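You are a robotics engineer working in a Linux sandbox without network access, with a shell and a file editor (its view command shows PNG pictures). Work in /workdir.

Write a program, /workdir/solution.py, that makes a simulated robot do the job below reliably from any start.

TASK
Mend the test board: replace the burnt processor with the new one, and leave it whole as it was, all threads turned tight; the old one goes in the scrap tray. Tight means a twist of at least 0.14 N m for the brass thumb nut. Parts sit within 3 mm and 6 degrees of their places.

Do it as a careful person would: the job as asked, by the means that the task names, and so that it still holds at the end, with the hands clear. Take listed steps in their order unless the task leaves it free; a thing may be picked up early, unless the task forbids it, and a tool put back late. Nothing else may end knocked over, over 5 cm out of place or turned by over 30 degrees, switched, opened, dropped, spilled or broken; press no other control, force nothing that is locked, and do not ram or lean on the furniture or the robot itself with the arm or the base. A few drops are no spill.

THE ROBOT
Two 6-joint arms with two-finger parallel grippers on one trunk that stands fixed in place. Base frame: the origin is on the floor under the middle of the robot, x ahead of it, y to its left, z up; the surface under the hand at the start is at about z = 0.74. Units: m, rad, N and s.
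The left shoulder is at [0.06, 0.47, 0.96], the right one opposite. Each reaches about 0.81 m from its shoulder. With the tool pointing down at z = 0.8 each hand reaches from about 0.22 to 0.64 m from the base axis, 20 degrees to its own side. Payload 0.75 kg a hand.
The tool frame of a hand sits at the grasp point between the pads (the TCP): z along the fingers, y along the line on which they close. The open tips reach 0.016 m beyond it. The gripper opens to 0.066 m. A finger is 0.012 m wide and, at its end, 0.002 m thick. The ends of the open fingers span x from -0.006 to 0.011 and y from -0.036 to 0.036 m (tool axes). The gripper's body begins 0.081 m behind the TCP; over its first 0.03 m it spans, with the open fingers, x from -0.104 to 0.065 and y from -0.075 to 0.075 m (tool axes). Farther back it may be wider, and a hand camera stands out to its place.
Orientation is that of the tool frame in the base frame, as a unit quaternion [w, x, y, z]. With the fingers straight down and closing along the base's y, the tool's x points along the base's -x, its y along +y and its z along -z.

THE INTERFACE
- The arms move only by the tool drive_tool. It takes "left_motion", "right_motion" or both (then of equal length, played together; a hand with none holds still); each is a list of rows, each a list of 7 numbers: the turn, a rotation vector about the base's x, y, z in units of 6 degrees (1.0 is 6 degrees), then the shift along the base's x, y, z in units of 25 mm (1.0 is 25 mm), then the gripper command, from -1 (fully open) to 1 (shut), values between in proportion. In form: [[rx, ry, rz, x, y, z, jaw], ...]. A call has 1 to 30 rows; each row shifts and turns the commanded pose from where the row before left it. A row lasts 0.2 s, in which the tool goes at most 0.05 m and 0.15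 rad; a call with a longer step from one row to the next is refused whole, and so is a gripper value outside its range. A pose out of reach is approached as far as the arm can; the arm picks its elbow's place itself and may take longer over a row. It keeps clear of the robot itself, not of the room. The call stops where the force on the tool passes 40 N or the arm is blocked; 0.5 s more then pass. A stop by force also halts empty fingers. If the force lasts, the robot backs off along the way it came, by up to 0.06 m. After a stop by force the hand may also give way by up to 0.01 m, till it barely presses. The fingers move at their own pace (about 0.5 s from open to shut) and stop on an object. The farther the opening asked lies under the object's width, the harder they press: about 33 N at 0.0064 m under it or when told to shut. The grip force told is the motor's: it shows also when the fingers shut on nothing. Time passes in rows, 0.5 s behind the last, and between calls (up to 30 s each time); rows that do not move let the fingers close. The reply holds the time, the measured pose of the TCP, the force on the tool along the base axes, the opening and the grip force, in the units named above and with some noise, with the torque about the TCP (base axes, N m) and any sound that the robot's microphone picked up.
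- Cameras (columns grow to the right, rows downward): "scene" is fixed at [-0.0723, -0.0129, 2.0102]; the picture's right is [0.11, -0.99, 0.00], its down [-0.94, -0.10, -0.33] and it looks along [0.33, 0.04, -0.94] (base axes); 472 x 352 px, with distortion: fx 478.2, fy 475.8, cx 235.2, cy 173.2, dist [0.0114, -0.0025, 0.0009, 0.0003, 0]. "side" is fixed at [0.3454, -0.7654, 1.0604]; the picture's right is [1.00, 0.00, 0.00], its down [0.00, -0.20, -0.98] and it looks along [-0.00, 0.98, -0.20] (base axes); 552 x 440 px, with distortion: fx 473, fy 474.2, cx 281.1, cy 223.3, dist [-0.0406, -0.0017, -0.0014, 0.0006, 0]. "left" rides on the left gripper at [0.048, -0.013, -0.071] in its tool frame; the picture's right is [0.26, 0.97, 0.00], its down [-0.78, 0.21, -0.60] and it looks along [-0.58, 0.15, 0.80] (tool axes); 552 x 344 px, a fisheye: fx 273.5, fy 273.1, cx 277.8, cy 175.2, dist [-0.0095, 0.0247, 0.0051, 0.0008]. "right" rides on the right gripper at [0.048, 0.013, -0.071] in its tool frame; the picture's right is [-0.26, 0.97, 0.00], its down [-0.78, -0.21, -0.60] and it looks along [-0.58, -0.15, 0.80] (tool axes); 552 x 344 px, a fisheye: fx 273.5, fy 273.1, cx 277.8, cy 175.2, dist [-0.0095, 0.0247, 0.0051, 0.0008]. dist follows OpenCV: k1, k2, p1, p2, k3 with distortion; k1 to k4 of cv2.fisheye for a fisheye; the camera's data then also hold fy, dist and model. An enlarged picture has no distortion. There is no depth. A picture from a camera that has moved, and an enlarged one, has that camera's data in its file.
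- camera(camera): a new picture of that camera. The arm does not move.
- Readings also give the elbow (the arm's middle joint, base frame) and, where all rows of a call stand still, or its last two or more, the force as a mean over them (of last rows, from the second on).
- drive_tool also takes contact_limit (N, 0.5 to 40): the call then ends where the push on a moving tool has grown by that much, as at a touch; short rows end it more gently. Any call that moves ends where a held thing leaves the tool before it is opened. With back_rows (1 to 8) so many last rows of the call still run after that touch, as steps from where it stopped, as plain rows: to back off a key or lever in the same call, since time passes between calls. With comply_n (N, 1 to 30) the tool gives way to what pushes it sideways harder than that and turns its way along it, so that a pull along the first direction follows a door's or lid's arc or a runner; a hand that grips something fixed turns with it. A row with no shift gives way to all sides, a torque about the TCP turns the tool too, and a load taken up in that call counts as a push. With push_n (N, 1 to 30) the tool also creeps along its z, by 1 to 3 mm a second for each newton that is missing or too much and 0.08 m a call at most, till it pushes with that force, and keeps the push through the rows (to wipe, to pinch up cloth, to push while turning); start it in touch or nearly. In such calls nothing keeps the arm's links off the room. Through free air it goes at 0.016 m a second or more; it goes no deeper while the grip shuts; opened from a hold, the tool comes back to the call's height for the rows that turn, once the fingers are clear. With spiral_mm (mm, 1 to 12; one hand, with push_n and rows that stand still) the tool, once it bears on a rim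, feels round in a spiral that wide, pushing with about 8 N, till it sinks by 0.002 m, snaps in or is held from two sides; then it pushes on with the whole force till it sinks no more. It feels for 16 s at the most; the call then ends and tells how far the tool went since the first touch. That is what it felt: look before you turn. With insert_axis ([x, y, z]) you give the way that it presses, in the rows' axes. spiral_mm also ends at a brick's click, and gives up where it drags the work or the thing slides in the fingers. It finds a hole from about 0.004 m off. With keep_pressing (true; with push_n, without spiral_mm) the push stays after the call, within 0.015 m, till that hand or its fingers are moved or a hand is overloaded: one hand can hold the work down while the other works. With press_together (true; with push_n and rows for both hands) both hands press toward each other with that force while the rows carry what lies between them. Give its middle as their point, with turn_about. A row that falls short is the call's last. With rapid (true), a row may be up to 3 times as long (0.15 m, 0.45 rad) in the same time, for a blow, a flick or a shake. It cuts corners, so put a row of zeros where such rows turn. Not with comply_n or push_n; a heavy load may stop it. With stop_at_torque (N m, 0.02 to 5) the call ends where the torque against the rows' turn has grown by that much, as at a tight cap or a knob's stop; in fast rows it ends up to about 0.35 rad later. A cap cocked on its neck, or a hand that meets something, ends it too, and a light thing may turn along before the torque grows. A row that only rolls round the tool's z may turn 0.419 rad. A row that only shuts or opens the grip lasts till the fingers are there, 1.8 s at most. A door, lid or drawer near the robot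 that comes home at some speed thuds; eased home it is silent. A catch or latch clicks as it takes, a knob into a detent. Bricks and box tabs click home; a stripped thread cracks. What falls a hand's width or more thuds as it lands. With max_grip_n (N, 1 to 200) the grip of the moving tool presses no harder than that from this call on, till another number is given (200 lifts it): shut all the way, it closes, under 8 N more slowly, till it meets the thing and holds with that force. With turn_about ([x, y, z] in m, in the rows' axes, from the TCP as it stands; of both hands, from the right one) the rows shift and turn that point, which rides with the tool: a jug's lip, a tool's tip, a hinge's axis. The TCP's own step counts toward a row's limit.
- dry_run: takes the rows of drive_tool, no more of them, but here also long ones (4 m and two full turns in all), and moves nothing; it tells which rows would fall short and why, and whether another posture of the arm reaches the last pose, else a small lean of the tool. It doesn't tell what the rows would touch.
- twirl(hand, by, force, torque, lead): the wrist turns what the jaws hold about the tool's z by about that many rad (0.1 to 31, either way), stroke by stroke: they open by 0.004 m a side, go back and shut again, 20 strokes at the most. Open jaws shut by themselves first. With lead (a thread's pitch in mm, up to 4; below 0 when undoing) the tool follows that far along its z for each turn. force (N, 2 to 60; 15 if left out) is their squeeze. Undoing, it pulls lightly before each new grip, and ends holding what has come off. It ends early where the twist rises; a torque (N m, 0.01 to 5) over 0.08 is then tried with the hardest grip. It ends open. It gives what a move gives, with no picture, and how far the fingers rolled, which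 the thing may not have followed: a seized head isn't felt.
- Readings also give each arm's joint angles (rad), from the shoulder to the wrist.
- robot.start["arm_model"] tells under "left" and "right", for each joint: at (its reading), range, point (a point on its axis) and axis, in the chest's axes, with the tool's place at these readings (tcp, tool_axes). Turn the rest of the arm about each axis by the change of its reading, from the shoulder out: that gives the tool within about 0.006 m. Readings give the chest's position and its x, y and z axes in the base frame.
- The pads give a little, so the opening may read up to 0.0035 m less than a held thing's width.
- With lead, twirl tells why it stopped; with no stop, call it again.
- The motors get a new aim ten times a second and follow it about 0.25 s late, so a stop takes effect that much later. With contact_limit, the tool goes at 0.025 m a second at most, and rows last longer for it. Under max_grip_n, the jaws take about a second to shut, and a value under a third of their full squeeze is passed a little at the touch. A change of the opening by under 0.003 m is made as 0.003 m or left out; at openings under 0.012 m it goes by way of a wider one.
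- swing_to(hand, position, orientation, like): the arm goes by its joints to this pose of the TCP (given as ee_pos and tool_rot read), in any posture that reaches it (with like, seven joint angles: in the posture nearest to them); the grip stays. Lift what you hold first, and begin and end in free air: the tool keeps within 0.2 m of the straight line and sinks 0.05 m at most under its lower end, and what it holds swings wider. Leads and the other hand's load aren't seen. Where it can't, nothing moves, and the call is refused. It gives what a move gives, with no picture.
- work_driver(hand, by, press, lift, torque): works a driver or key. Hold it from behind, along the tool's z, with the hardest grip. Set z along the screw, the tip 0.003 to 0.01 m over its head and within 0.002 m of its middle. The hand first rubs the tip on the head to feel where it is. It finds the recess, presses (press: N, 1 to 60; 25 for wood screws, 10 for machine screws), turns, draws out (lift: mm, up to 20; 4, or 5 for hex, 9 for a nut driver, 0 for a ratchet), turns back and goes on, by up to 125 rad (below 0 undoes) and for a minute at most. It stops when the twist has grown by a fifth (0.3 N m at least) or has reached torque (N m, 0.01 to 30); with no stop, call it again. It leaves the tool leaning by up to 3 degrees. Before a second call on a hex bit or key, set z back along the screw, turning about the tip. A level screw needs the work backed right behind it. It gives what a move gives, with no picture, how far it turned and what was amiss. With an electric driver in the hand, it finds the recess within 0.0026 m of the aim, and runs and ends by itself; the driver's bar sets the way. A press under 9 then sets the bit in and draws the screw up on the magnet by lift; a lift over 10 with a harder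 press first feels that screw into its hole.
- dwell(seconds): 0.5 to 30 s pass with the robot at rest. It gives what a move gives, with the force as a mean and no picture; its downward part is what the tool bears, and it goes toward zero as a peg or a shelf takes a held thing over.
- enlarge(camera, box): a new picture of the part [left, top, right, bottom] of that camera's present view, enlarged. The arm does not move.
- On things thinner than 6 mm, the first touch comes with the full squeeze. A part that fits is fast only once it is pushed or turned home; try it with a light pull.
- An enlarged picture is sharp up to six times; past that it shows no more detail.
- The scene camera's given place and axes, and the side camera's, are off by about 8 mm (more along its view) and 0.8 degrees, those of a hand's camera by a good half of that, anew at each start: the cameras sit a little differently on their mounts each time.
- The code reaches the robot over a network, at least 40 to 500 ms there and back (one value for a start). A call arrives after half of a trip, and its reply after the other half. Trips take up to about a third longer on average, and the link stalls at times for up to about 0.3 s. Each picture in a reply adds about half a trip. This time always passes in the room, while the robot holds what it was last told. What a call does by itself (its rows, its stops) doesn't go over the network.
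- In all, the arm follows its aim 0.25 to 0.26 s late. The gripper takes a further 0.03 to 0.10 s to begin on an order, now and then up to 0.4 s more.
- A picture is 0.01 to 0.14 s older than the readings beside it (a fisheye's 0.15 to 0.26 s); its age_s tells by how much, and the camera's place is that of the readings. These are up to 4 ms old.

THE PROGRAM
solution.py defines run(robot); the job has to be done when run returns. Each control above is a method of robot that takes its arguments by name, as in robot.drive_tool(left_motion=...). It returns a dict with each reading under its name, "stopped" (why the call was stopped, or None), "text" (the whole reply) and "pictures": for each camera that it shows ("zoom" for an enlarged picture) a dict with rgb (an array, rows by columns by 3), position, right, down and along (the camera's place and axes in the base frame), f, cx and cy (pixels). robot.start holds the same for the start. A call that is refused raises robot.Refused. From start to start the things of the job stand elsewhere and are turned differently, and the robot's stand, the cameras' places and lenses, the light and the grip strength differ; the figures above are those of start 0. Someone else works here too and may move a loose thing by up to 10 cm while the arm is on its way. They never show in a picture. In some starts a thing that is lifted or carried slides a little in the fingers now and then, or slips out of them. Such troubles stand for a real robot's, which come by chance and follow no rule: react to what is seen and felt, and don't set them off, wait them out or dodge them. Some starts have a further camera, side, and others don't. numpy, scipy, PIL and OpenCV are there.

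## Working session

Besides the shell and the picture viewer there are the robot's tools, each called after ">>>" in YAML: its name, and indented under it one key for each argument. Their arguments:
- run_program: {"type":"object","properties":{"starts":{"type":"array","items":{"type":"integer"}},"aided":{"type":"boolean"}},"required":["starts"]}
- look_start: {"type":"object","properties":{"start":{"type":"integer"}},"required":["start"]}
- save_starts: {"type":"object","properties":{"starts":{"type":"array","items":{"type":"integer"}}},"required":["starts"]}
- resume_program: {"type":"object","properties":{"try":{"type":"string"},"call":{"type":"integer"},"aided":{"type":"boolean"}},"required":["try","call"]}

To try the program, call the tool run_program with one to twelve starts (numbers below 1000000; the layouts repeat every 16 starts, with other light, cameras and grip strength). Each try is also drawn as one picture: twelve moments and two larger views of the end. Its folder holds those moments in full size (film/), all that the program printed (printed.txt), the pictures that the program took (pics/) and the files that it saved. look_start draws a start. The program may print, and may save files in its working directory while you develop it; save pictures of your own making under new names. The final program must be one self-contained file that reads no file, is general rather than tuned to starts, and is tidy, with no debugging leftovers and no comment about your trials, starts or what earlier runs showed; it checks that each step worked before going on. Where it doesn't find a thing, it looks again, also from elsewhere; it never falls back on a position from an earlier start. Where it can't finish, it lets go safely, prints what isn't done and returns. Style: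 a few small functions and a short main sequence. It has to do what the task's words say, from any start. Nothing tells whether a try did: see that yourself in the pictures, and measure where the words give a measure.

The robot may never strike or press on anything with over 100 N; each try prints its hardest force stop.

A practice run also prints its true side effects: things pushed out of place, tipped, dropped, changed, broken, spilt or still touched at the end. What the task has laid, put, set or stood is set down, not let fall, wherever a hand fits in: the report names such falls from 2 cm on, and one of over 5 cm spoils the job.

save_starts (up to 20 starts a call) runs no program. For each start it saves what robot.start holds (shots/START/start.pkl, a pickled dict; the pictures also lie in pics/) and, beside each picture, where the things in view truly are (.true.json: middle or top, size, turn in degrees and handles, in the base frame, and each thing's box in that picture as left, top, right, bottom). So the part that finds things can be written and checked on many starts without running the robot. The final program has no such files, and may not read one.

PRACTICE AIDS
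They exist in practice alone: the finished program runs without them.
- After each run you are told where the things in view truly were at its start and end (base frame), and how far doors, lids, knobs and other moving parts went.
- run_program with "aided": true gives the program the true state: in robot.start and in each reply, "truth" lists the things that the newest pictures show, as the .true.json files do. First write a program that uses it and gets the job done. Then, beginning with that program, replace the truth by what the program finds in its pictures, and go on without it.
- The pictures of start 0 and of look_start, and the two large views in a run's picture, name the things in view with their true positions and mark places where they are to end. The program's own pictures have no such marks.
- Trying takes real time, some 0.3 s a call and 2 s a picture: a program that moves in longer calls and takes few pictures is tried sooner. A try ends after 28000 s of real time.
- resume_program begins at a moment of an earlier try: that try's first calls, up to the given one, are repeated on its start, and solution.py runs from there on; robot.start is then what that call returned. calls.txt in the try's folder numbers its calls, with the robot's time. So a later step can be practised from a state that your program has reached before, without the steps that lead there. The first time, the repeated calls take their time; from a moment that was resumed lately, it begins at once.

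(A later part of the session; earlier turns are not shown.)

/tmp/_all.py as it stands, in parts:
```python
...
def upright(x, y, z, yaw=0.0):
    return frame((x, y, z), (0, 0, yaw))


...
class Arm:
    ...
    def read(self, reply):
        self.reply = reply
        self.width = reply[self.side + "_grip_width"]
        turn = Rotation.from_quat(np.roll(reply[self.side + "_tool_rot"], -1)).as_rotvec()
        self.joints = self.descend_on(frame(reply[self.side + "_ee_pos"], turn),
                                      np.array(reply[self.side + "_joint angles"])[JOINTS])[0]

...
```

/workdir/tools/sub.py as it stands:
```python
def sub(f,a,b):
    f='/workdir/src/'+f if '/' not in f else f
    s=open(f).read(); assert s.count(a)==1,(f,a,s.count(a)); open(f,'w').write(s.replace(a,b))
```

```bash
cd /workdir && cat src/e_hand.py
```

```text
# ---------------------------------------------------------------- handling

HOVER = 0.86
STUD_TOP = 0.784
STUDS = [upright(0, 0.06, 0.778), upright(0, -0.06, 0.778)]
SOCKET = upright(0, 0, 0.759)
SEAT = upright(0, 0, 0.763)
TRAY_FLOOR = 0.744
PITCH = 1 * MM
TIGHT = 0.14
ROLL_STIFFNESS = 4.8


class Hand(Arm):
    """An arm that takes parts and sets them down; hold is the held part's pose in the tool frame."""
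    part = hold = None

    def view_of(self, part, pose, margin):
        return self.snap(self.box_round(carry(pose, cylinder(part.radius + margin, 0, part.top))))

    def fingers(self, pose, length=0.02):
        return [carry(pose, finger(self.width, side, length)) for side in (-1, 1)]

    def examine(self, part, pose, shift=(2, 2, 2), turn=(1, 1, 3)):
        """The part's pose, measured where it should be within so many mm and degrees."""
        pose, match = part.fit(self.view_of(part, pose, 6 * MM), pose, np.multiply(shift, MM),
                               np.multiply(turn, DEG), self.fingers(self.pose(), 0.06))
        if match < 0.5:
            raise Trouble(f"the {part.name} is not as it should be")
        return pose

    def spot(self, part):
        """Measure the part from above, if it lies near its last place."""
        places = grid(part.ground(), part.radius + 0.03, 0.4 * MM)
        seen = part.sight(self.view_of(part, part.pose, 0.025), places)
        if not seen:
            raise Trouble(f"the {part.name} is not at its last place")
        part.pose = min(seen, key=lambda pose: apart(pose, part.pose))
        part.pose = level(self.examine(part, part.pose, (4, 4, 8), (2, 2, 3)))

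    def rise(self):
        if self.pose()[2, 3] < HOVER - 0.01:
            self.move(at_height(self.pose(), HOVER), 0.015)

    def hover(self, goal):
        self.rise()
        self.travel(at_height(goal, HOVER))
        self.locate()

    def rolled(self, goal, angle):
        """The goal within reach, with the last joint at this angle."""
        return self.pose(np.r_[self.exact(self.reaching(goal, 0.012))[:5], angle])

    def surround(self, part, grasp):
        """Bring the open fingers round a part; grasp() gives the tool's pose for the part's latest one."""
        self.opening = part.opening
        self.hover(grasp())
        self.spot(part)
        above = carry(part.pose, part.body)[:, 2].max() - np.min(self.fingers(grasp()), (0, 1))[2] + 7 * MM
        self.travel(at_height(grasp(), max(grasp()[2, 3] + above + 0.015, 0.825)))
        self.move(raised(grasp(), above), 0.008)
        self.locate()
        part.pose = level(self.examine(part, part.pose))
        self.trim(raised(grasp(), above))
        self.lower(grasp(), part.sink, part)

    def lower(self, goal, beyond, part):
        self.sink(raised(goal, -beyond))
        if self.pose()[2, 3] > goal[2, 3] + part.leeway:
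            raise Trouble(f"something is in the way at the {part.name}")

    def close_on(self, part):
        self.grip(0.0)
        if abs(self.width - part.width) > 2.5 * MM:
            raise Trouble(f"the fingers missed the {part.name}")

    def pick(self, part, target, grip=None):
        """Take a part, in the grip that is easiest on the wrist here and at the target."""
        def strain(grip):
            return sum(self.solve(pose @ grip)[5] ** 2 for pose in (part.pose, target))

        self.surround(part, lambda: self.reaching(part.pose @ (min(part.grips, key=strain) if grip is None else grip)))
        self.close_on(part)
        self.part, self.hold = part, inv(self.pose()) @ part.pose
        self.hold[1, 3] = 0

    def resting(self, pose, height):
        """The tool's pose that holds the part over this pose, with the lowest of part and fingers at this height."""
        goal = self.reaching(at_height(pose, height) @ inv(self.hold), self.hold[2, 3])
        return raised(goal, height - self.lowest(goal))

    def lowest(self, pose):
        return np.concatenate([carry(pose @ self.hold, self.part.body), *self.fingers(pose)])[:, 2].min()

    def holds(self):
        if self.part and abs(self.width - self.part.width) > 3.5 * MM:
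            self.part = None
        return self.part is not None

    def check_hold(self):
        """Make sure that the part is still held, and measure how it lies in the fingers."""
        part = self.part
        part.pose = self.pose() @ self.hold
        if not self.holds():
            raise Trouble(f"the {part.name} slipped from the fingers")
        part.pose = self.examine(part, part.pose, (3, 3, 3), (2, 4, 2))
        self.hold = inv(self.pose()) @ part.pose

    def lift(self, height):
        self.move(raised(self.pose(), height - self.lowest(self.pose())), 0.006)

    def carry_to(self, target, height=None):
        height = height or self.part.carrying
        self.lift(height)
        self.check_hold()
        self.travel(self.resting(target, height), 0.015)
        self.locate()
        self.check_hold()

    def line_up(self, target, height):
        """Hold the part exactly over the target, at this height."""
        self.move(self.resting(target, height), 0.006)
        self.locate()
        self.check_hold()
        self.trim(self.resting(target, height))

    def set_down(self, target, height):
        self.lower(self.resting(target, height), 6 * MM, self.part)
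        self.part.pose = level(self.pose() @ self.hold)
        self.let_go()

    def park(self, target, height=TABLE, carrying=None):
        self.carry_to(target, carrying)
        self.move(self.resting(target, height + 8 * MM), 0.008)
        self.check_hold()
        self.set_down(target, height)

    def let_go(self):
        self.relax()
        self.grip(min(max(self.opening, self.part.opening if self.part else self.width + 0.015), OPEN))
        self.part = None
        self.move(raised(self.pose(), 0.02), 0.005)

    def lifts(self):
        """Pull lightly; tells whether the held nut comes along."""
        before, aim = self.pose(), self.aim
        self.move(raised(before, 4.5 * MM))
        if self.pose()[2, 3] > before[2, 3] + 2.2 * MM:
            return True
        self.drive([aim])
        return False

    def regrip(self, nut, angle):
        """Let go of a nut on its stud, roll back to this angle and take it again."""
        self.relax()
        self.grip(nut.opening)
        self.roll(angle)
        self.swing(self.joints)
        self.locate()
        self.trim(self.rolled(nut.pose @ nut.grip(0), angle), 0.8 * MM, 2 * MM)
        self.relax()
        self.close_on(nut)

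    def grasp_on_stud(self, nut, stud, angle):
        self.surround(nut, lambda: self.rolled(at_height(stud, nut.pose[2, 3]) @ nut.grip(0), angle))
        nut.pose = at_height(stud, np.clip(nut.pose[2, 3], stud[2, 3], STUD_TOP))
        self.relax()
        self.close_on(nut)

    def unscrew(self, nut, stud):
        self.grasp_on_stud(nut, stud, -STROKE)
        for _ in range(14):
            self.roll(STROKE, 0.2)
            nut.pose = at_height(stud, min(nut.pose[2, 3] + PITCH * STROKE / np.pi, STUD_TOP))
            hold = inv(self.pose()) @ nut.pose
            if self.lifts():
                self.part, self.hold = nut, hold
                return
            self.regrip(nut, -STROKE)
        raise Trouble(f"the {nut.name} does not come off")

    def start_thread(self, stud):
        """Press the held nut on its stud and turn until it has caught."""
        nut = self.part
        self.roll(STROKE)
        self.swing(self.joints)
        place = upright(*stud[:3, 3], yaw_of(self.pose() @ self.hold))
        self.line_up(place, STUD_TOP + 10 * MM)
        self.lower(self.resting(place, STUD_TOP), 6 * MM, nut)
        self.roll(-STROKE, 0.2)
        if self.lifts():
            raise Trouble(f"the {nut.name} does not catch its thread")
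        self.part, nut.pose = None, at_height(stud, STUD_TOP - PITCH)

    def twist(self):
        """The clockwise torque on a nut, from the reading and from how far the last joint trails."""
        return (self.reply[self.side + "_torque"][2] + ROLL_STIFFNESS * (self.joints[5] - self.aim[5])) / 2

    def tighten(self, nut):
        """Turn a nut down in short steps; it is tight when the twist stays high, also in a new grip."""
        firm = 0
        for _ in range(14):
            self.regrip(nut, STROKE)
            for angle in np.linspace(STROKE, -STROKE, 19)[1:]:
                self.roll(angle, 0.17)
                nut.pose[2, 3] = max(nut.pose[2, 3] - PITCH * STROKE / np.pi / 18, STUDS[0][2, 3])
                firm = firm + 1 if self.twist() > 0.9 * TIGHT else 0
                if firm >= 3 and self.twist() > 1.2 * TIGHT:
                    return self.let_go()
                if firm >= 2:
                    break
        raise Trouble(f"the {nut.name} does not get tight")


def level(pose):
    """The pose without its tilt, if that is too small to be real."""
    return upright(*pose[:3, 3], yaw_of(pose)) if tilt_of(pose) < 4 * DEG else pose
```

```bash
cd /workdir && cat src/f_job.py; cat src/z_dev.py exp/full.py tools/build.sh tools/t.sh tools/fits.py tools/sub.py
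```

```text
# ---------------------------------------------------------------- the job

TILES = [upright(x, y, TABLE) for y in (-0.2, 0, 0.2, -0.4) for x in (-0.13, 0.03)]
MAT = grid(upright(-0.04, 0, TABLE), 0.36, 1.5 * MM)
ATTEMPTS = 5


class Job:
    def __init__(self, robot):
        self.robot = robot
        self.bench = Bench(robot)
        self.hands = [Hand(robot, side, self.bench) for side in ("left", "right")]
        self.nuts = [Nut(name, stud.copy()) for name, stud in zip(("left nut", "right nut"), STUDS)]
        self.block = Block("finned block", SEAT)
        self.bar = Bar("clamp bar", SEAT @ SLOT)
        self.burnt = Chip("burnt processor", SOCKET, burnt=True)
        self.fresh = Chip("new processor", TILES[0], burnt=False)
        self.tray = Tray("scrap tray", TILES[1])
        self.block_place = self.spare = None

    def take_stock(self):
        for hand in self.hands:
            hand.swing(hand.solve(hand.resting_place()))
        self.bench.map_board()
        self.find(self.fresh)
        self.find(self.tray)
        self.block_place = self.free_place(self.block, [self.nearest_hand(SEAT)], (0, 0.2))

    def clear_view(self, but=None):
        for hand in self.hands:
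            if hand is not but and apart(hand.pose(), hand.resting_place()) > 0.03:
                hand.rise()
                hand.travel(hand.resting_place())

    def nearest_hand(self, pose):
        return min(self.hands, key=lambda hand: hand.distance(pose[:3, 3]))

    def use(self, hand):
        self.clear_view(but=hand)
        if not hand.ready:
            hand.calibrate()
        return hand

    def find(self, part):
        """Look for a part at its last place, then all over the bench."""
        self.clear_view()
        others = [nut.pose for nut in self.nuts if isinstance(part, Nut) and nut is not part]
        for count, tile in enumerate([part.ground(), at_height(part.ground(), TABLE), *TILES]):
            places = grid(tile, 0.14, 0.5 * MM)
            seen = [pose for pose in part.sight(self.bench.zoom(places[::560, ::560].reshape(-1, 3)), places)
                    if pose[0, 3] < 0.15 and all(apart(pose, other) > 0.018 for other in others)]
            pose = min(seen, key=lambda pose: apart(pose, part.pose), default=None)
            if seen and (count or apart(pose, part.pose) < 6 * MM):
                part.pose = pose
                return
        raise Trouble(f"the {part.name} is nowhere to be seen")

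    def free_place(self, part, hands, near, clear_of=None):
        """A place on the bare mat for a part, within reach of these hands."""
        self.clear_view()
        room = free_room(self.bench.zoom(MAT[::480, ::480].reshape(-1, 3)), MAT)
        if clear_of is not None:
            room = np.minimum(room, norm((MAT - clear_of[:3, 3]) * (1, 0.6, 0), axis=-1) - 0.045)
        margin = np.min([np.roll(room, -np.rint(point / (1.5 * MM)).astype(int), (0, 1)) for point in part.outline], 0)
        beyond = np.max([hand.distance(MAT) for hand in hands], 0) - 0.585
        worth = np.minimum(margin, 0.03) - 0.04 * norm(MAT[..., :2] - near, axis=-1) - 0.5 * np.maximum(beyond, 0)
        worth[(margin < 0.008) | (beyond > 0.035) | (MAT[..., 0] > 0.02)] = -np.inf
        if worth.max() == -np.inf:
            raise Trouble(f"there is no room for the {part.name}")
        return upright(*MAT.reshape(-1, 3)[worth.argmax()])

    def set_aside(self, part, hands, near):
        """Choose where a part goes to wait, or when something goes wrong."""
        self.spare = self.free_place(part, hands, near, self.block_place if isinstance(part, Nut) else None)
        return self.spare

    def hand_over(self, part, taker):
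        """Have the other hand lay a part on the mat where this one reaches it."""
        giver, = (hand for hand in self.hands if hand is not taker)
        place = self.set_aside(part, self.hands, part.pose[:2, 3])
        self.use(giver).pick(part, place)
        giver.park(part.laid(place))
        self.find(part)

    def fetch(self, part, hand, target):
        self.find(part)
        if hand.lean_for(part.pose @ part.grips[0]) > 2 * DEG and self.nearest_hand(part.pose) is not hand:
            self.hand_over(part, hand)
        self.set_aside(part, [hand], part.pose[:2, 3])
        self.use(hand).pick(part, target)

    def take_off_nut(self, nut, stud):
        self.find(nut)
        hand = self.nearest_hand(nut.pose)
        place = self.set_aside(nut, [hand], (-0.12, 0.14 * hand.sign))
        if apart(nut.pose, stud) < 5 * MM:
            self.use(hand).unscrew(nut, stud)
        elif on_board(nut.pose):
            self.use(hand).pick(nut, place)
        if hand.part:
            hand.park(nut.laid(place))

    def take_off_block(self):
        self.find(self.block)
        if on_board(self.block.pose):
            hand = self.nearest_hand(SEAT)
            place = self.set_aside(self.block, [hand], self.block_place[:2, 3])
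            self.use(hand).pick(self.block, place)
            hand.park(place)

    def scrap_chip(self):
        self.find(self.tray)
        self.find(self.burnt)
        if apart(self.burnt.pose, self.tray.pose) < 0.035:
            return
        hand = self.nearest_hand(self.burnt.pose)
        if hand.distance(self.tray.pose[:3, 3]) > 0.68:
            hand = self.nearest_hand(self.tray.pose)

        def place():
            middle = upright(*self.tray.pose[:2, 3], TRAY_FLOOR, wrapped(yaw_of(self.tray.pose), np.pi / 2))
            return nudged(middle, -0.012 * hand.outward(middle))

        self.fetch(self.burnt, hand, place())
        hand.carry_to(place())
        self.tray.pose = hand.examine(self.tray, self.tray.pose, (6, 6, 3), (1, 1, 3))
        hand.park(place(), TRAY_FLOOR)
        self.find(self.tray)
        self.find(self.burnt)
        if apart(self.burnt.pose, self.tray.pose) > 0.035:
            raise Trouble("the burnt processor is not in the tray")

    def fit_chip(self):
        hand = self.nearest_hand(SOCKET)
        self.fetch(self.fresh, hand, SOCKET)
        hand.carry_to(SOCKET)
        hand.line_up(SOCKET, SOCKET[2, 3] + 11 * MM)
        hand.set_down(SOCKET, SOCKET[2, 3])
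        hand.locate()
        self.fresh.pose = hand.examine(self.fresh, SOCKET, (2, 2, 2), (4, 4, 3))
        check_place(self.fresh, SOCKET, 1.3 * MM, 2.2 * DEG)

    def fit_block(self):
        """Thread the bar on its studs first, then shift the block along it into its guides."""
        hand = self.nearest_hand(SEAT)
        self.fetch(self.block, hand, SEAT)
        hand.lift(self.block.carrying)
        hand.check_hold()
        slid = (inv(self.block.pose) @ hand.examine(self.bar, self.block.pose @ SLOT, (0.5, 8, 0.5), (0.3, 0.3, 0.5)))[1, 3]
        threading = SEAT @ upright(0, -slid, 0)
        hand.carry_to(threading)
        hand.line_up(threading, SEAT[2, 3] + 24 * MM)
        hand.lower(hand.resting(threading, SEAT[2, 3] + 11 * MM), 0, self.block)
        if abs(slid) > 1.5 * MM:
            hand.line_up(SEAT, SEAT[2, 3] + 11 * MM)
        hand.set_down(SEAT, SEAT[2, 3])
        hand.locate()
        self.block.pose = hand.examine(self.block, SEAT)
        self.bar.pose = hand.examine(self.bar, SEAT @ SLOT, (0.5, 3, 6), (2, 0.3, 0.5))
        check_place(self.block, SEAT, 2 * MM, 2.5 * DEG)
        check_place(self.bar, SEAT @ SLOT, 3 * MM, 3 * DEG)

    def stand_up(self, nut):
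        """Put a fallen nut back on its foot: taken leaning one way and set down leaning the other, it turns a quarter."""
        hand = self.nearest_hand(nut.pose)
        place = self.set_aside(nut, [hand], (-0.15, 0.1 * hand.sign)) @ upright(0, 0, 0, hand.sign * np.pi / 2)
        self.use(hand).pick(nut, nut.laid(place))
        hand.park(nut.laid(place))
        for tipping in np.arange(nut.tipping(), 0.1, -np.pi / 2):
            hand.pick(nut, place, nut.grip(tipping - 40 * DEG))
            hand.park(nut.tipped(place, tipping - 85 * DEG), carrying=TABLE + 0.03)

    def fit_nut(self, nut, stud):
        hand = self.nearest_hand(stud)
        self.find(nut)
        if nut.tipping():
            self.stand_up(nut)
        if apart(nut.pose, stud) < 5 * MM and not nut.tipping():
            self.use(hand).grasp_on_stud(nut, stud, STROKE)
        else:
            self.fetch(nut, hand, stud)
            if nut.tipping():
                raise Trouble(f"the {nut.name} has fallen over")
            hand.carry_to(stud)
            hand.start_thread(stud)
        hand.tighten(nut)
        hand.locate()
        nut.pose = hand.examine(nut, stud, (2, 2, 4))
        check_place(nut, stud, 3 * MM, 4 * DEG)

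    def recover(self):
        """Set down what is held, open the fingers and get clear."""
        for hand in self.hands:
            if hand.holds():
                hand.lift(hand.part.carrying)
                here = hand.pose() @ hand.hold
                hand.travel(nudged(hand.pose(), np.r_[(self.spare - here)[:2, 3], 0]), 0.015)
                hand.sink(raised(hand.pose(), TABLE - 0.015 - hand.lowest(hand.pose())))
                hand.part.pose = level(hand.pose() @ hand.hold)
            if hand.pose()[2, 3] < HOVER - 0.01:
                hand.let_go()
                hand.swing(hand.joints)

    def persist(self, step):
        for attempts_left in reversed(range(ATTEMPTS)):
            try:
                return step()
            except (Trouble, self.robot.Refused) as trouble:
                print("Trouble:", trouble)
                self.recover()
                if not attempts_left:
                    raise

    def steps(self):
        return [self.take_stock,
                lambda: self.take_off_nut(self.nuts[0], STUDS[0]),
                lambda: self.take_off_nut(self.nuts[1], STUDS[1]),
                self.take_off_block, self.scrap_chip, self.fit_chip, self.fit_block,
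                lambda: self.fit_nut(self.nuts[0], STUDS[0]),
                lambda: self.fit_nut(self.nuts[1], STUDS[1]), self.clear_view]


def on_board(pose):
    return abs(pose[:2, 3]).max() < 0.11


def check_place(part, goal, shift, tilt):
    if norm(gap(goal, part.pose)[3:]) > shift or tilt_of(part.pose) > tilt:
        raise Trouble(f"the {part.name} does not sit in its place")


def run(robot):
    job = Job(robot)
    for step in job.steps():
        job.persist(step)


# ======== DEV ONLY
import pickle, time, traceback, functools
np.set_printoptions(precision=1, suppress=True, linewidth=200)
LOG = []; TR = open('trace.txt', 'w'); VIEWS = []; R = [None]
def tr(*a): print(f'{R[0].n:4d}', *a, file=TR, flush=True)
class Spy:
    def __init__(s, robot):
        s._r = robot; s.start = robot.start; s.Refused = robot.Refused; s.n = 0; s.truth = {}; R[0] = s; s.note(robot.start)
    def note(s, r):
        for i, t in enumerate(r.get('truth') or []):
            if 'centre' in t: s.truth.setdefault(t['name'], []); s.truth[t['name']] = [u for u in r['truth'] if u['name'] == t['name']]
    def __getattr__(s, name):
        def call(**kw):
            r = getattr(s._r, name)(**kw); s.n += 1; s.note(r)
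            extra = [f'{k}={v}' for k, v in r.items() if k not in ('text', 'truth', 'pictures', 'time', 'taken', 'stopped') and not k.startswith(('left_', 'right_', 'chest', 'left joints', 'right joints')) and 'times' not in k and not k.startswith(('stops so', 'stopped in'))]
            if r.get('stopped') or extra: tr(f'   !! [{name}] {str(r.get("stopped"))[:90]}', *extra)
            LOG.append((s.n, name, kw, {k: v for k, v in r.items() if k != 'pictures'}))
            return r
        return call
def pp(p): return f'{(p[:3,3]-(0,0,TABLE))/MM} y{yaw_of(p)/DEG:.1f} t{tilt_of(p)/DEG:.1f}'
def true_of(name):
    T = R[0].truth; key = {'left nut': 'brass thumb nut', 'right nut': 'brass thumb nut', 'finned block': 'finned aluminium block', 'clamp bar': 'black clamp bar'}.get(name, name)
    if key not in T or not ORIGIN: return ''
    return ' T:' + ' '.join(f"({(t['centre'][0]-ORIGIN[0])/MM:.0f},{(t['centre'][1]-ORIGIN[1])/MM:.0f},{(t['foot_top_z'][0]-TABLE)/MM:.0f} y{t['yaw']+90:.0f} t{t['tilt']})" for t in T[key])
ORIGIN = []
def wrap(cls, name, after):
    f = getattr(cls, name)
    @functools.wraps(f)
    def g(self, *a, **k):
        try: r = f(self, *a, **k)
        except Trouble as t: tr(f'   xx {name}: {t}'); raise
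        txt = after(self, r, *a, **k)
        if txt: tr(f'{name}:', txt)
        return r
    setattr(cls, name, g)
def st(h): return f'{h.side[0]} {pp(h.pose())} F{np.array(h.reply[h.side + "_force"])} w{h.width/MM:.1f} g{h.reply[h.side + "_grasp_force"]}'
def _fit(s, r, view, pose, *a):
    VIEWS.append(dict(n=R[0].n, name=s.name, view={**view.__dict__, 'rgb': view.rgb.astype(np.uint8)}, guess=pose, args=a, pose=r[0], match=r[1]))
    return f'{s.name} {pp(r[0])} d{gap(r[0], pose)[3:]/MM} m{r[1]:.2f}' + true_of(s.name)
wrap(Part, 'fit', _fit)
wrap(Arm, 'locate', lambda s, r: None if r else 'FAILED')
wrap(Arm, 'trim', lambda s, r, *a: None if apart(s.pose(), a[0]) < 1.2 * MM else f'missed {gap(s.pose(), a[0])[3:]/MM}')
wrap(Arm, 'calibrate', lambda s, r: f'{s.side} {s.error[:6]/DEG} {s.error[6:12]/MM}')
wrap(Arm, 'roll', lambda s, r, *a, **k: f'q{s.joints[5]:.2f} lag {(s.joints[5]-s.aim[5])*1000:.0f} T{s.reply[s.side + "_torque"][2]} z{(s.pose()[2,3]-TABLE)/MM:.1f} w{s.width/MM:.1f}' if s.opening == 0 else None)
wrap(Hand, 'lower', lambda s, r, goal, *a: st(s) + f' off {gap(s.pose(), goal)[3:]/MM}')
wrap(Arm, 'drive', lambda s, r, *a, **k: SINK and SINK.append((s.pose()[:3, 3] - SINK[0][:3, 3]) / MM))
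SINK = []; _sink = Arm.sink
def sink(s, goal, *a):
    SINK[:] = [goal]; _sink(s, goal, *a); tr('sink:', *[f'{p[0]:.1f},{p[1]:.1f},{p[2]:.1f}' for p in SINK[1:]], f'F{s.reply[s.side + "_force"][2]}'); SINK[:] = []
Arm.sink = sink
wrap(Hand, 'close_on', lambda s, r, *a: st(s))
wrap(Hand, 'lifts', lambda s, r: f'{r} ' + st(s))
wrap(Hand, 'check_hold', lambda s, r: f'{s.hold[:3,3]/MM} tilt {s.hold[:2,2]/DEG}')
wrap(Job, 'find', lambda s, r, p: f'{p.name} {pp(p.pose)}' + true_of(p.name))
wrap(Job, 'free_place', lambda s, r, p, *a: f'{p.name} {pp(r)}')
def save_state(job, k):
    import copy
    def strip(o): return {k: v for k, v in o.__dict__.items() if k != 'robot'}
    class P(pickle.Pickler):
        def persistent_id(s, o): return 'robot' if o is R[0] else None
        def reducer_override(s, o):
            if type(o).__name__ in CLASSES: return (dict, ((('__c', type(o).__name__),),), None, None, iter(o.__dict__.items()))
            return NotImplemented
    P(open(f's{k}.pkl', 'wb')).dump(dict(job=job, origin=list(ORIGIN), n=R[0].n))
CLASSES = ('Job', 'Hand', 'Bench', 'View', 'Nut', 'Block', 'Chip', 'Tray', 'Bar')
def load_state(path):
    class U(pickle.Unpickler):
        def persistent_load(s, i): return R[0]
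    d = U(open(path, 'rb')).load(); made = {}
    def build(o):
        if isinstance(o, list): return [build(v) for v in o]
        if isinstance(o, dict) and '__c' in o:
            if id(o) not in made:
                c = globals()[o['__c']]; made[id(o)] = x = c.__new__(c); x.__dict__.update({k: build(v) for k, v in o.items() if k != '__c'})
            return made[id(o)]
        return o
    ORIGIN[:] = d['origin']; R[0].n = d['n']; job = build(d['job']); fresh = Job.__new__(Job); job.robot = R[0]
    for h in job.hands: h.sign = 1 if h.side == 'left' else -1
    if not hasattr(job, 'bar'): job.bar = Bar('clamp bar', SEAT @ SLOT); job.spare = None
    return job
def side_look(bench, p, half=0.05, start=0):
    v = View(pickle.load(open('/workdir/shots/%d/start.pkl' % start, 'rb'))['pictures']['side']); v.pose = bench.base @ v.pose
    R[0].enlarge(camera='side', box=v.box_round(np.array(p) + cuboid(2*half, 0, -half*.8, half*.8)))
_recover = Job.recover
def recover(s): tr('#### RECOVER', str(__import__('sys').exc_info()[1])[:100]); _recover(s)
Job.recover = recover
real_run = run
def run(robot):
    robot = Spy(robot)
    if 'finned aluminium block' in robot.truth and robot.start['time'] < 1: ORIGIN[:] = robot.truth['finned aluminium block'][0]['centre']
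    try: experiment(robot)
    except Exception as e: tr(traceback.format_exc()); print('FAILED', repr(e)[:200])
    finally: pickle.dump(LOG, open('log.pkl', 'wb')); pickle.dump(VIEWS, open('views.pkl', 'wb'))
RESUME = None
def experiment(robot):
    job, first = (load_state(RESUME[0]), RESUME[1]) if RESUME else (Job(robot), 0)
    for k, step in list(enumerate(job.steps()))[first:]:
        if k: save_state(job, k)
        tr(f'==== step {k}'); job.persist(step)
    print('DONE')
#!/bin/bash
# build.sh [exp file [run step]]
cd /workdir; cat src/[a-y]_*.py > solution.py
if [ -n "$1" ]; then cat src/z_dev.py "$1" >> solution.py; fi
if [ -n "$2" ]; then echo "RESUME = ('/workdir/runs/$2/s$3.pkl', $3)" >> solution.py; grep "==== step $3" runs/$2/trace.txt; fi
python3 -m py_compile solution.py
#!/bin/bash
# t.sh run [from step] [to step] [hide pattern]: trace without rolls
cat /workdir/runs/$1*/trace.txt | grep -v '^ *File\|^    [a-z~^]\|^      [ a-z~^]' | awk -v a=${2:-0} -v b=${3:-99} '/==== step/{k=$4} k>=a && k<b' | grep -v "${4:-roll:}"
# fits.py run idx... : draw fits
import sys
exec(open('/workdir/tools/devlib.py').read())
CL={'left nut':Nut,'right nut':Nut,'finned block':Block,'scrap tray':Tray,'clamp bar':Bar}
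def draw(e,pose=None,size=400):
    v=mkview(e['view']); im=np.ascontiguousarray(v.rgb.astype(np.uint8)); c=CL.get(e['name'],Chip); c=c.__new__(c); c.pose=e['guess']
    for p,col in ((e['guess'],(0,128,255)),(e['pose'] if pose is None else pose,(255,0,255))):
        for f in c.faces: cv2.polylines(im,[cv2.convexHull((v.project(carry(p,f))*8).astype(np.int32))],True,col,1,cv2.LINE_AA,3)
    for h in e['args'][2]: cv2.polylines(im,[cv2.convexHull(np.clip(v.project(h),-3000,3000).astype(np.int32))],True,(0,255,0),1)
    im=cv2.resize(im,None,fx=size/max(im.shape),fy=size/max(im.shape),interpolation=cv2.INTER_AREA); cv2.putText(im,f"{e['n']} m{e['match']:.2f}",(3,14),0,.5,(0,255,0)); return im
if __name__=='__main__':
    V=pickle.load(open(glob.glob(f'/workdir/runs/{sys.argv[1]}*/views.pkl')[0],'rb'))
    sel=[V[i] if i<0 else min(V,key=lambda e:abs(e['n']-i)) for i in map(int,sys.argv[2:])]
    show([draw(e) for e in sel],4)
def sub(f,a,b):
    f='/workdir/src/'+f if '/' not in f else f
    s=open(f).read(); assert s.count(a)==1,(f,a,s.count(a)); open(f,'w').write(s.replace(a,b))
```

```bash
cd /workdir && python3 - <<'E'
exec(open('/workdir/tools/sub.py').read())
sub('f_job.py',"(-0.15, 0.1 * hand.sign)) @ upright(0, 0, 0, hand.sign * np.pi / 2)","(-0.15, 0.08 * hand.sign)) @ upright(0, 0, 0, hand.sign * 1.2)")
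E
tools/build.sh exp/full.py 031_start0 7; cat tools/devlib.py
```

```text
 412 ==== step 7
import glob,pickle,json,os
_src=''.join(open(f).read() for f in sorted(glob.glob('/workdir/src/[a-y]_*.py')))
exec(compile(_src,'/tmp/_all.py','exec')); open('/tmp/_all.py','w').write(_src)
np.set_printoptions(precision=2,suppress=True,linewidth=200)
def show(ims,cols=3,out='/tmp/m.png',scale=1):
    ims=[np.clip(i,0,255).astype(np.uint8) for i in ims]; ims=[np.dstack([i]*3) if i.ndim==2 else i for i in ims]
    if scale!=1: ims=[cv2.resize(i,None,fx=scale,fy=scale,interpolation=cv2.INTER_AREA) for i in ims]
    h=max(i.shape[0] for i in ims); w=max(i.shape[1] for i in ims); rows=-(-len(ims)//cols)
    W=np.zeros((h*rows,w*min(cols,len(ims)),3),np.uint8)
    for k,i in enumerate(ims): W[k//cols*h:k//cols*h+i.shape[0],k%cols*w:k%cols*w+i.shape[1]]=i
    cv2.imwrite(out,W[...,::-1])
from PIL import Image
def pic(path):
    j=json.load(open(path.replace('.png','.json'))); j['rgb']=np.array(Image.open(path).convert('RGB')); return j
def state(path):
    d=pickle.load(open(path,'rb')); bench=Bench.__new__(Bench); bench.__dict__.update(d['bench']); arms={}
    for s in ('left','right'):
        a=Arm.__new__(Arm); a.__dict__.update(d[s]); a.bench=bench; arms[s]=a
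    return bench,arms,d
def pnp(view,known,start):
    view.pose=start
    for reach in (40,8,3):
        pairs=match_print(view,known,reach)
        if pairs is None: return None
        P=view.pose
        f=least_squares(lambda x: softened((view.project(pairs[0],nudged(P,x[3:],x[:3]))-pairs[1]).ravel(),.5),np.zeros(6),x_scale=.01)
        view.pose=nudged(P,f.x[3:],f.x[:3])
    return view.pose,len(pairs[0]),np.sqrt((f.fun**2).mean())
def mkview(d):
    v=View.__new__(View); v.__dict__.update(d); v.rgb=v.rgb.astype(np.float32); return v
def data(pat,tag):
    out=[]
    for f in sorted(glob.glob(f'/workdir/runs/{pat}/data.pkl')):
        d=pickle.load(open(f,'rb'))
        for e in d['D']:
            if e['tag']==tag: e['view']=mkview(e['view']); e['run']=f.split('/')[-2]; e['start_truth']=d['truth']; out.append(e)
    return out
class _Rob: pass
def load_job(path):
    class U(pickle.Unpickler):
        def persistent_load(s, i): return None
    d = U(open(path, 'rb')).load(); made = {}
    def build(o):
        if isinstance(o, list): return [build(v) for v in o]
        if isinstance(o, dict) and '__c' in o:
            if id(o) not in made:
                c = globals()[o['__c']]; made[id(o)] = x = c.__new__(c); x.__dict__.update({k: build(v) for k, v in o.items() if k != '__c'})
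            return made[id(o)]
        return o
    return build(d['job'])
def scene_view(job, path):
    v = View(pic(path)); v.pose = job.bench.shift @ v.pose; return v
```

>>> resume_program:
  try: "031_start0"
  call: 412
  aided: true

```text
start 0: the program ran to its end; ended at 1435 s after 814 calls; force stops 0; side effects: none; picture: runs/036_start0/film.png
truly, at the start (base frame, m): new processor middle [0.267, 0.008, 0.755], turned -86.0 degrees; finned aluminium block middle [0.412, 0.112, 0.78], turned -90.0 degrees; black clamp bar middle [0.412, 0.112, 0.773], turned -90.0 degrees; brass thumb nut middle [0.412, 0.172, 0.788], turned -90.0 degrees; brass thumb nut middle [0.412, 0.052, 0.788], turned -90.0 degrees; rig scrap top [0.437, -0.088, 0.744], turned -90.0 degrees; pink chip rest middle [0.262, 0.317, 0.746], turned -90.0 degrees; pink chip rest middle [0.267, 0.008, 0.746], turned -86.0 degrees; scrap tray middle [0.437, -0.088, 0.751], turned -90.0 degrees; swab tube middle [0.315, 0.507, 0.781], turned -90.0 degrees; black blower middle [0.267, -0.265, 0.745], turned -98.0 degrees; disk caddy middle [0.387, -0.263, 0.745], turned -87.0 degrees; test board leaflet middle [0.689, 0.059, 0.873], turned -72.0 degrees; green swab lid middle [0.315, 0.563, 0.748], turned -90.0 degrees; yellow dusting brush middle [0.315, 0.62, 0.785], turned -90.0 degrees
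truly, at the end (base frame, m): finned aluminium block middle [0.412, 0.113, 0.781], turned -90.0 degrees; black clamp bar middle [0.411, 0.113, 0.774], turned -90.0 degrees; brass thumb nut middle [0.412, 0.172, 0.787], turned -75.0 degrees; brass thumb nut middle [0.412, 0.052, 0.792], turned 89.0 degrees; burnt processor middle [0.433, -0.082, 0.746], turned -90.0 degrees; rig scrap top [0.437, -0.088, 0.744], turned -90.0 degrees; scrap tray middle [0.437, -0.088, 0.751], turned -90.0 degrees; pink chip rest middle [0.267, 0.008, 0.746], turned -86.0 degrees; test board leaflet middle [0.689, 0.059, 0.873], turned -72.0 degrees; blue main board middle [0.327, -0.41, 0.748], turned -88.0 degrees; pink chip rest middle [0.262, 0.317, 0.746], turned -90.0 degrees; disk caddy middle [0.387, -0.263, 0.745], turned -87.0 degrees; black blower middle [0.267, -0.265, 0.745], turned -98.0 degrees; pink cooler rest middle [0.497, -0.36, 0.748], turned -90.0 degrees; copper heat pipe middle [0.497, -0.358, 0.753], turned -90.0 degrees; right lid hinge middle [0.597, -0.465, 0.766], turned -85.0 degrees
Trouble: the left nut is not as it should be
Trouble: something is in the way at the left nut
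Trouble: the right nut does not sit in its place
Trouble: the right nut does not sit in its place
Trouble: the right nut does not sit in its place
Trouble: the right nut does not sit in its place
Trouble: the right nut does not sit in its place
FAILED Trouble('the right nut does not sit in its place')
```

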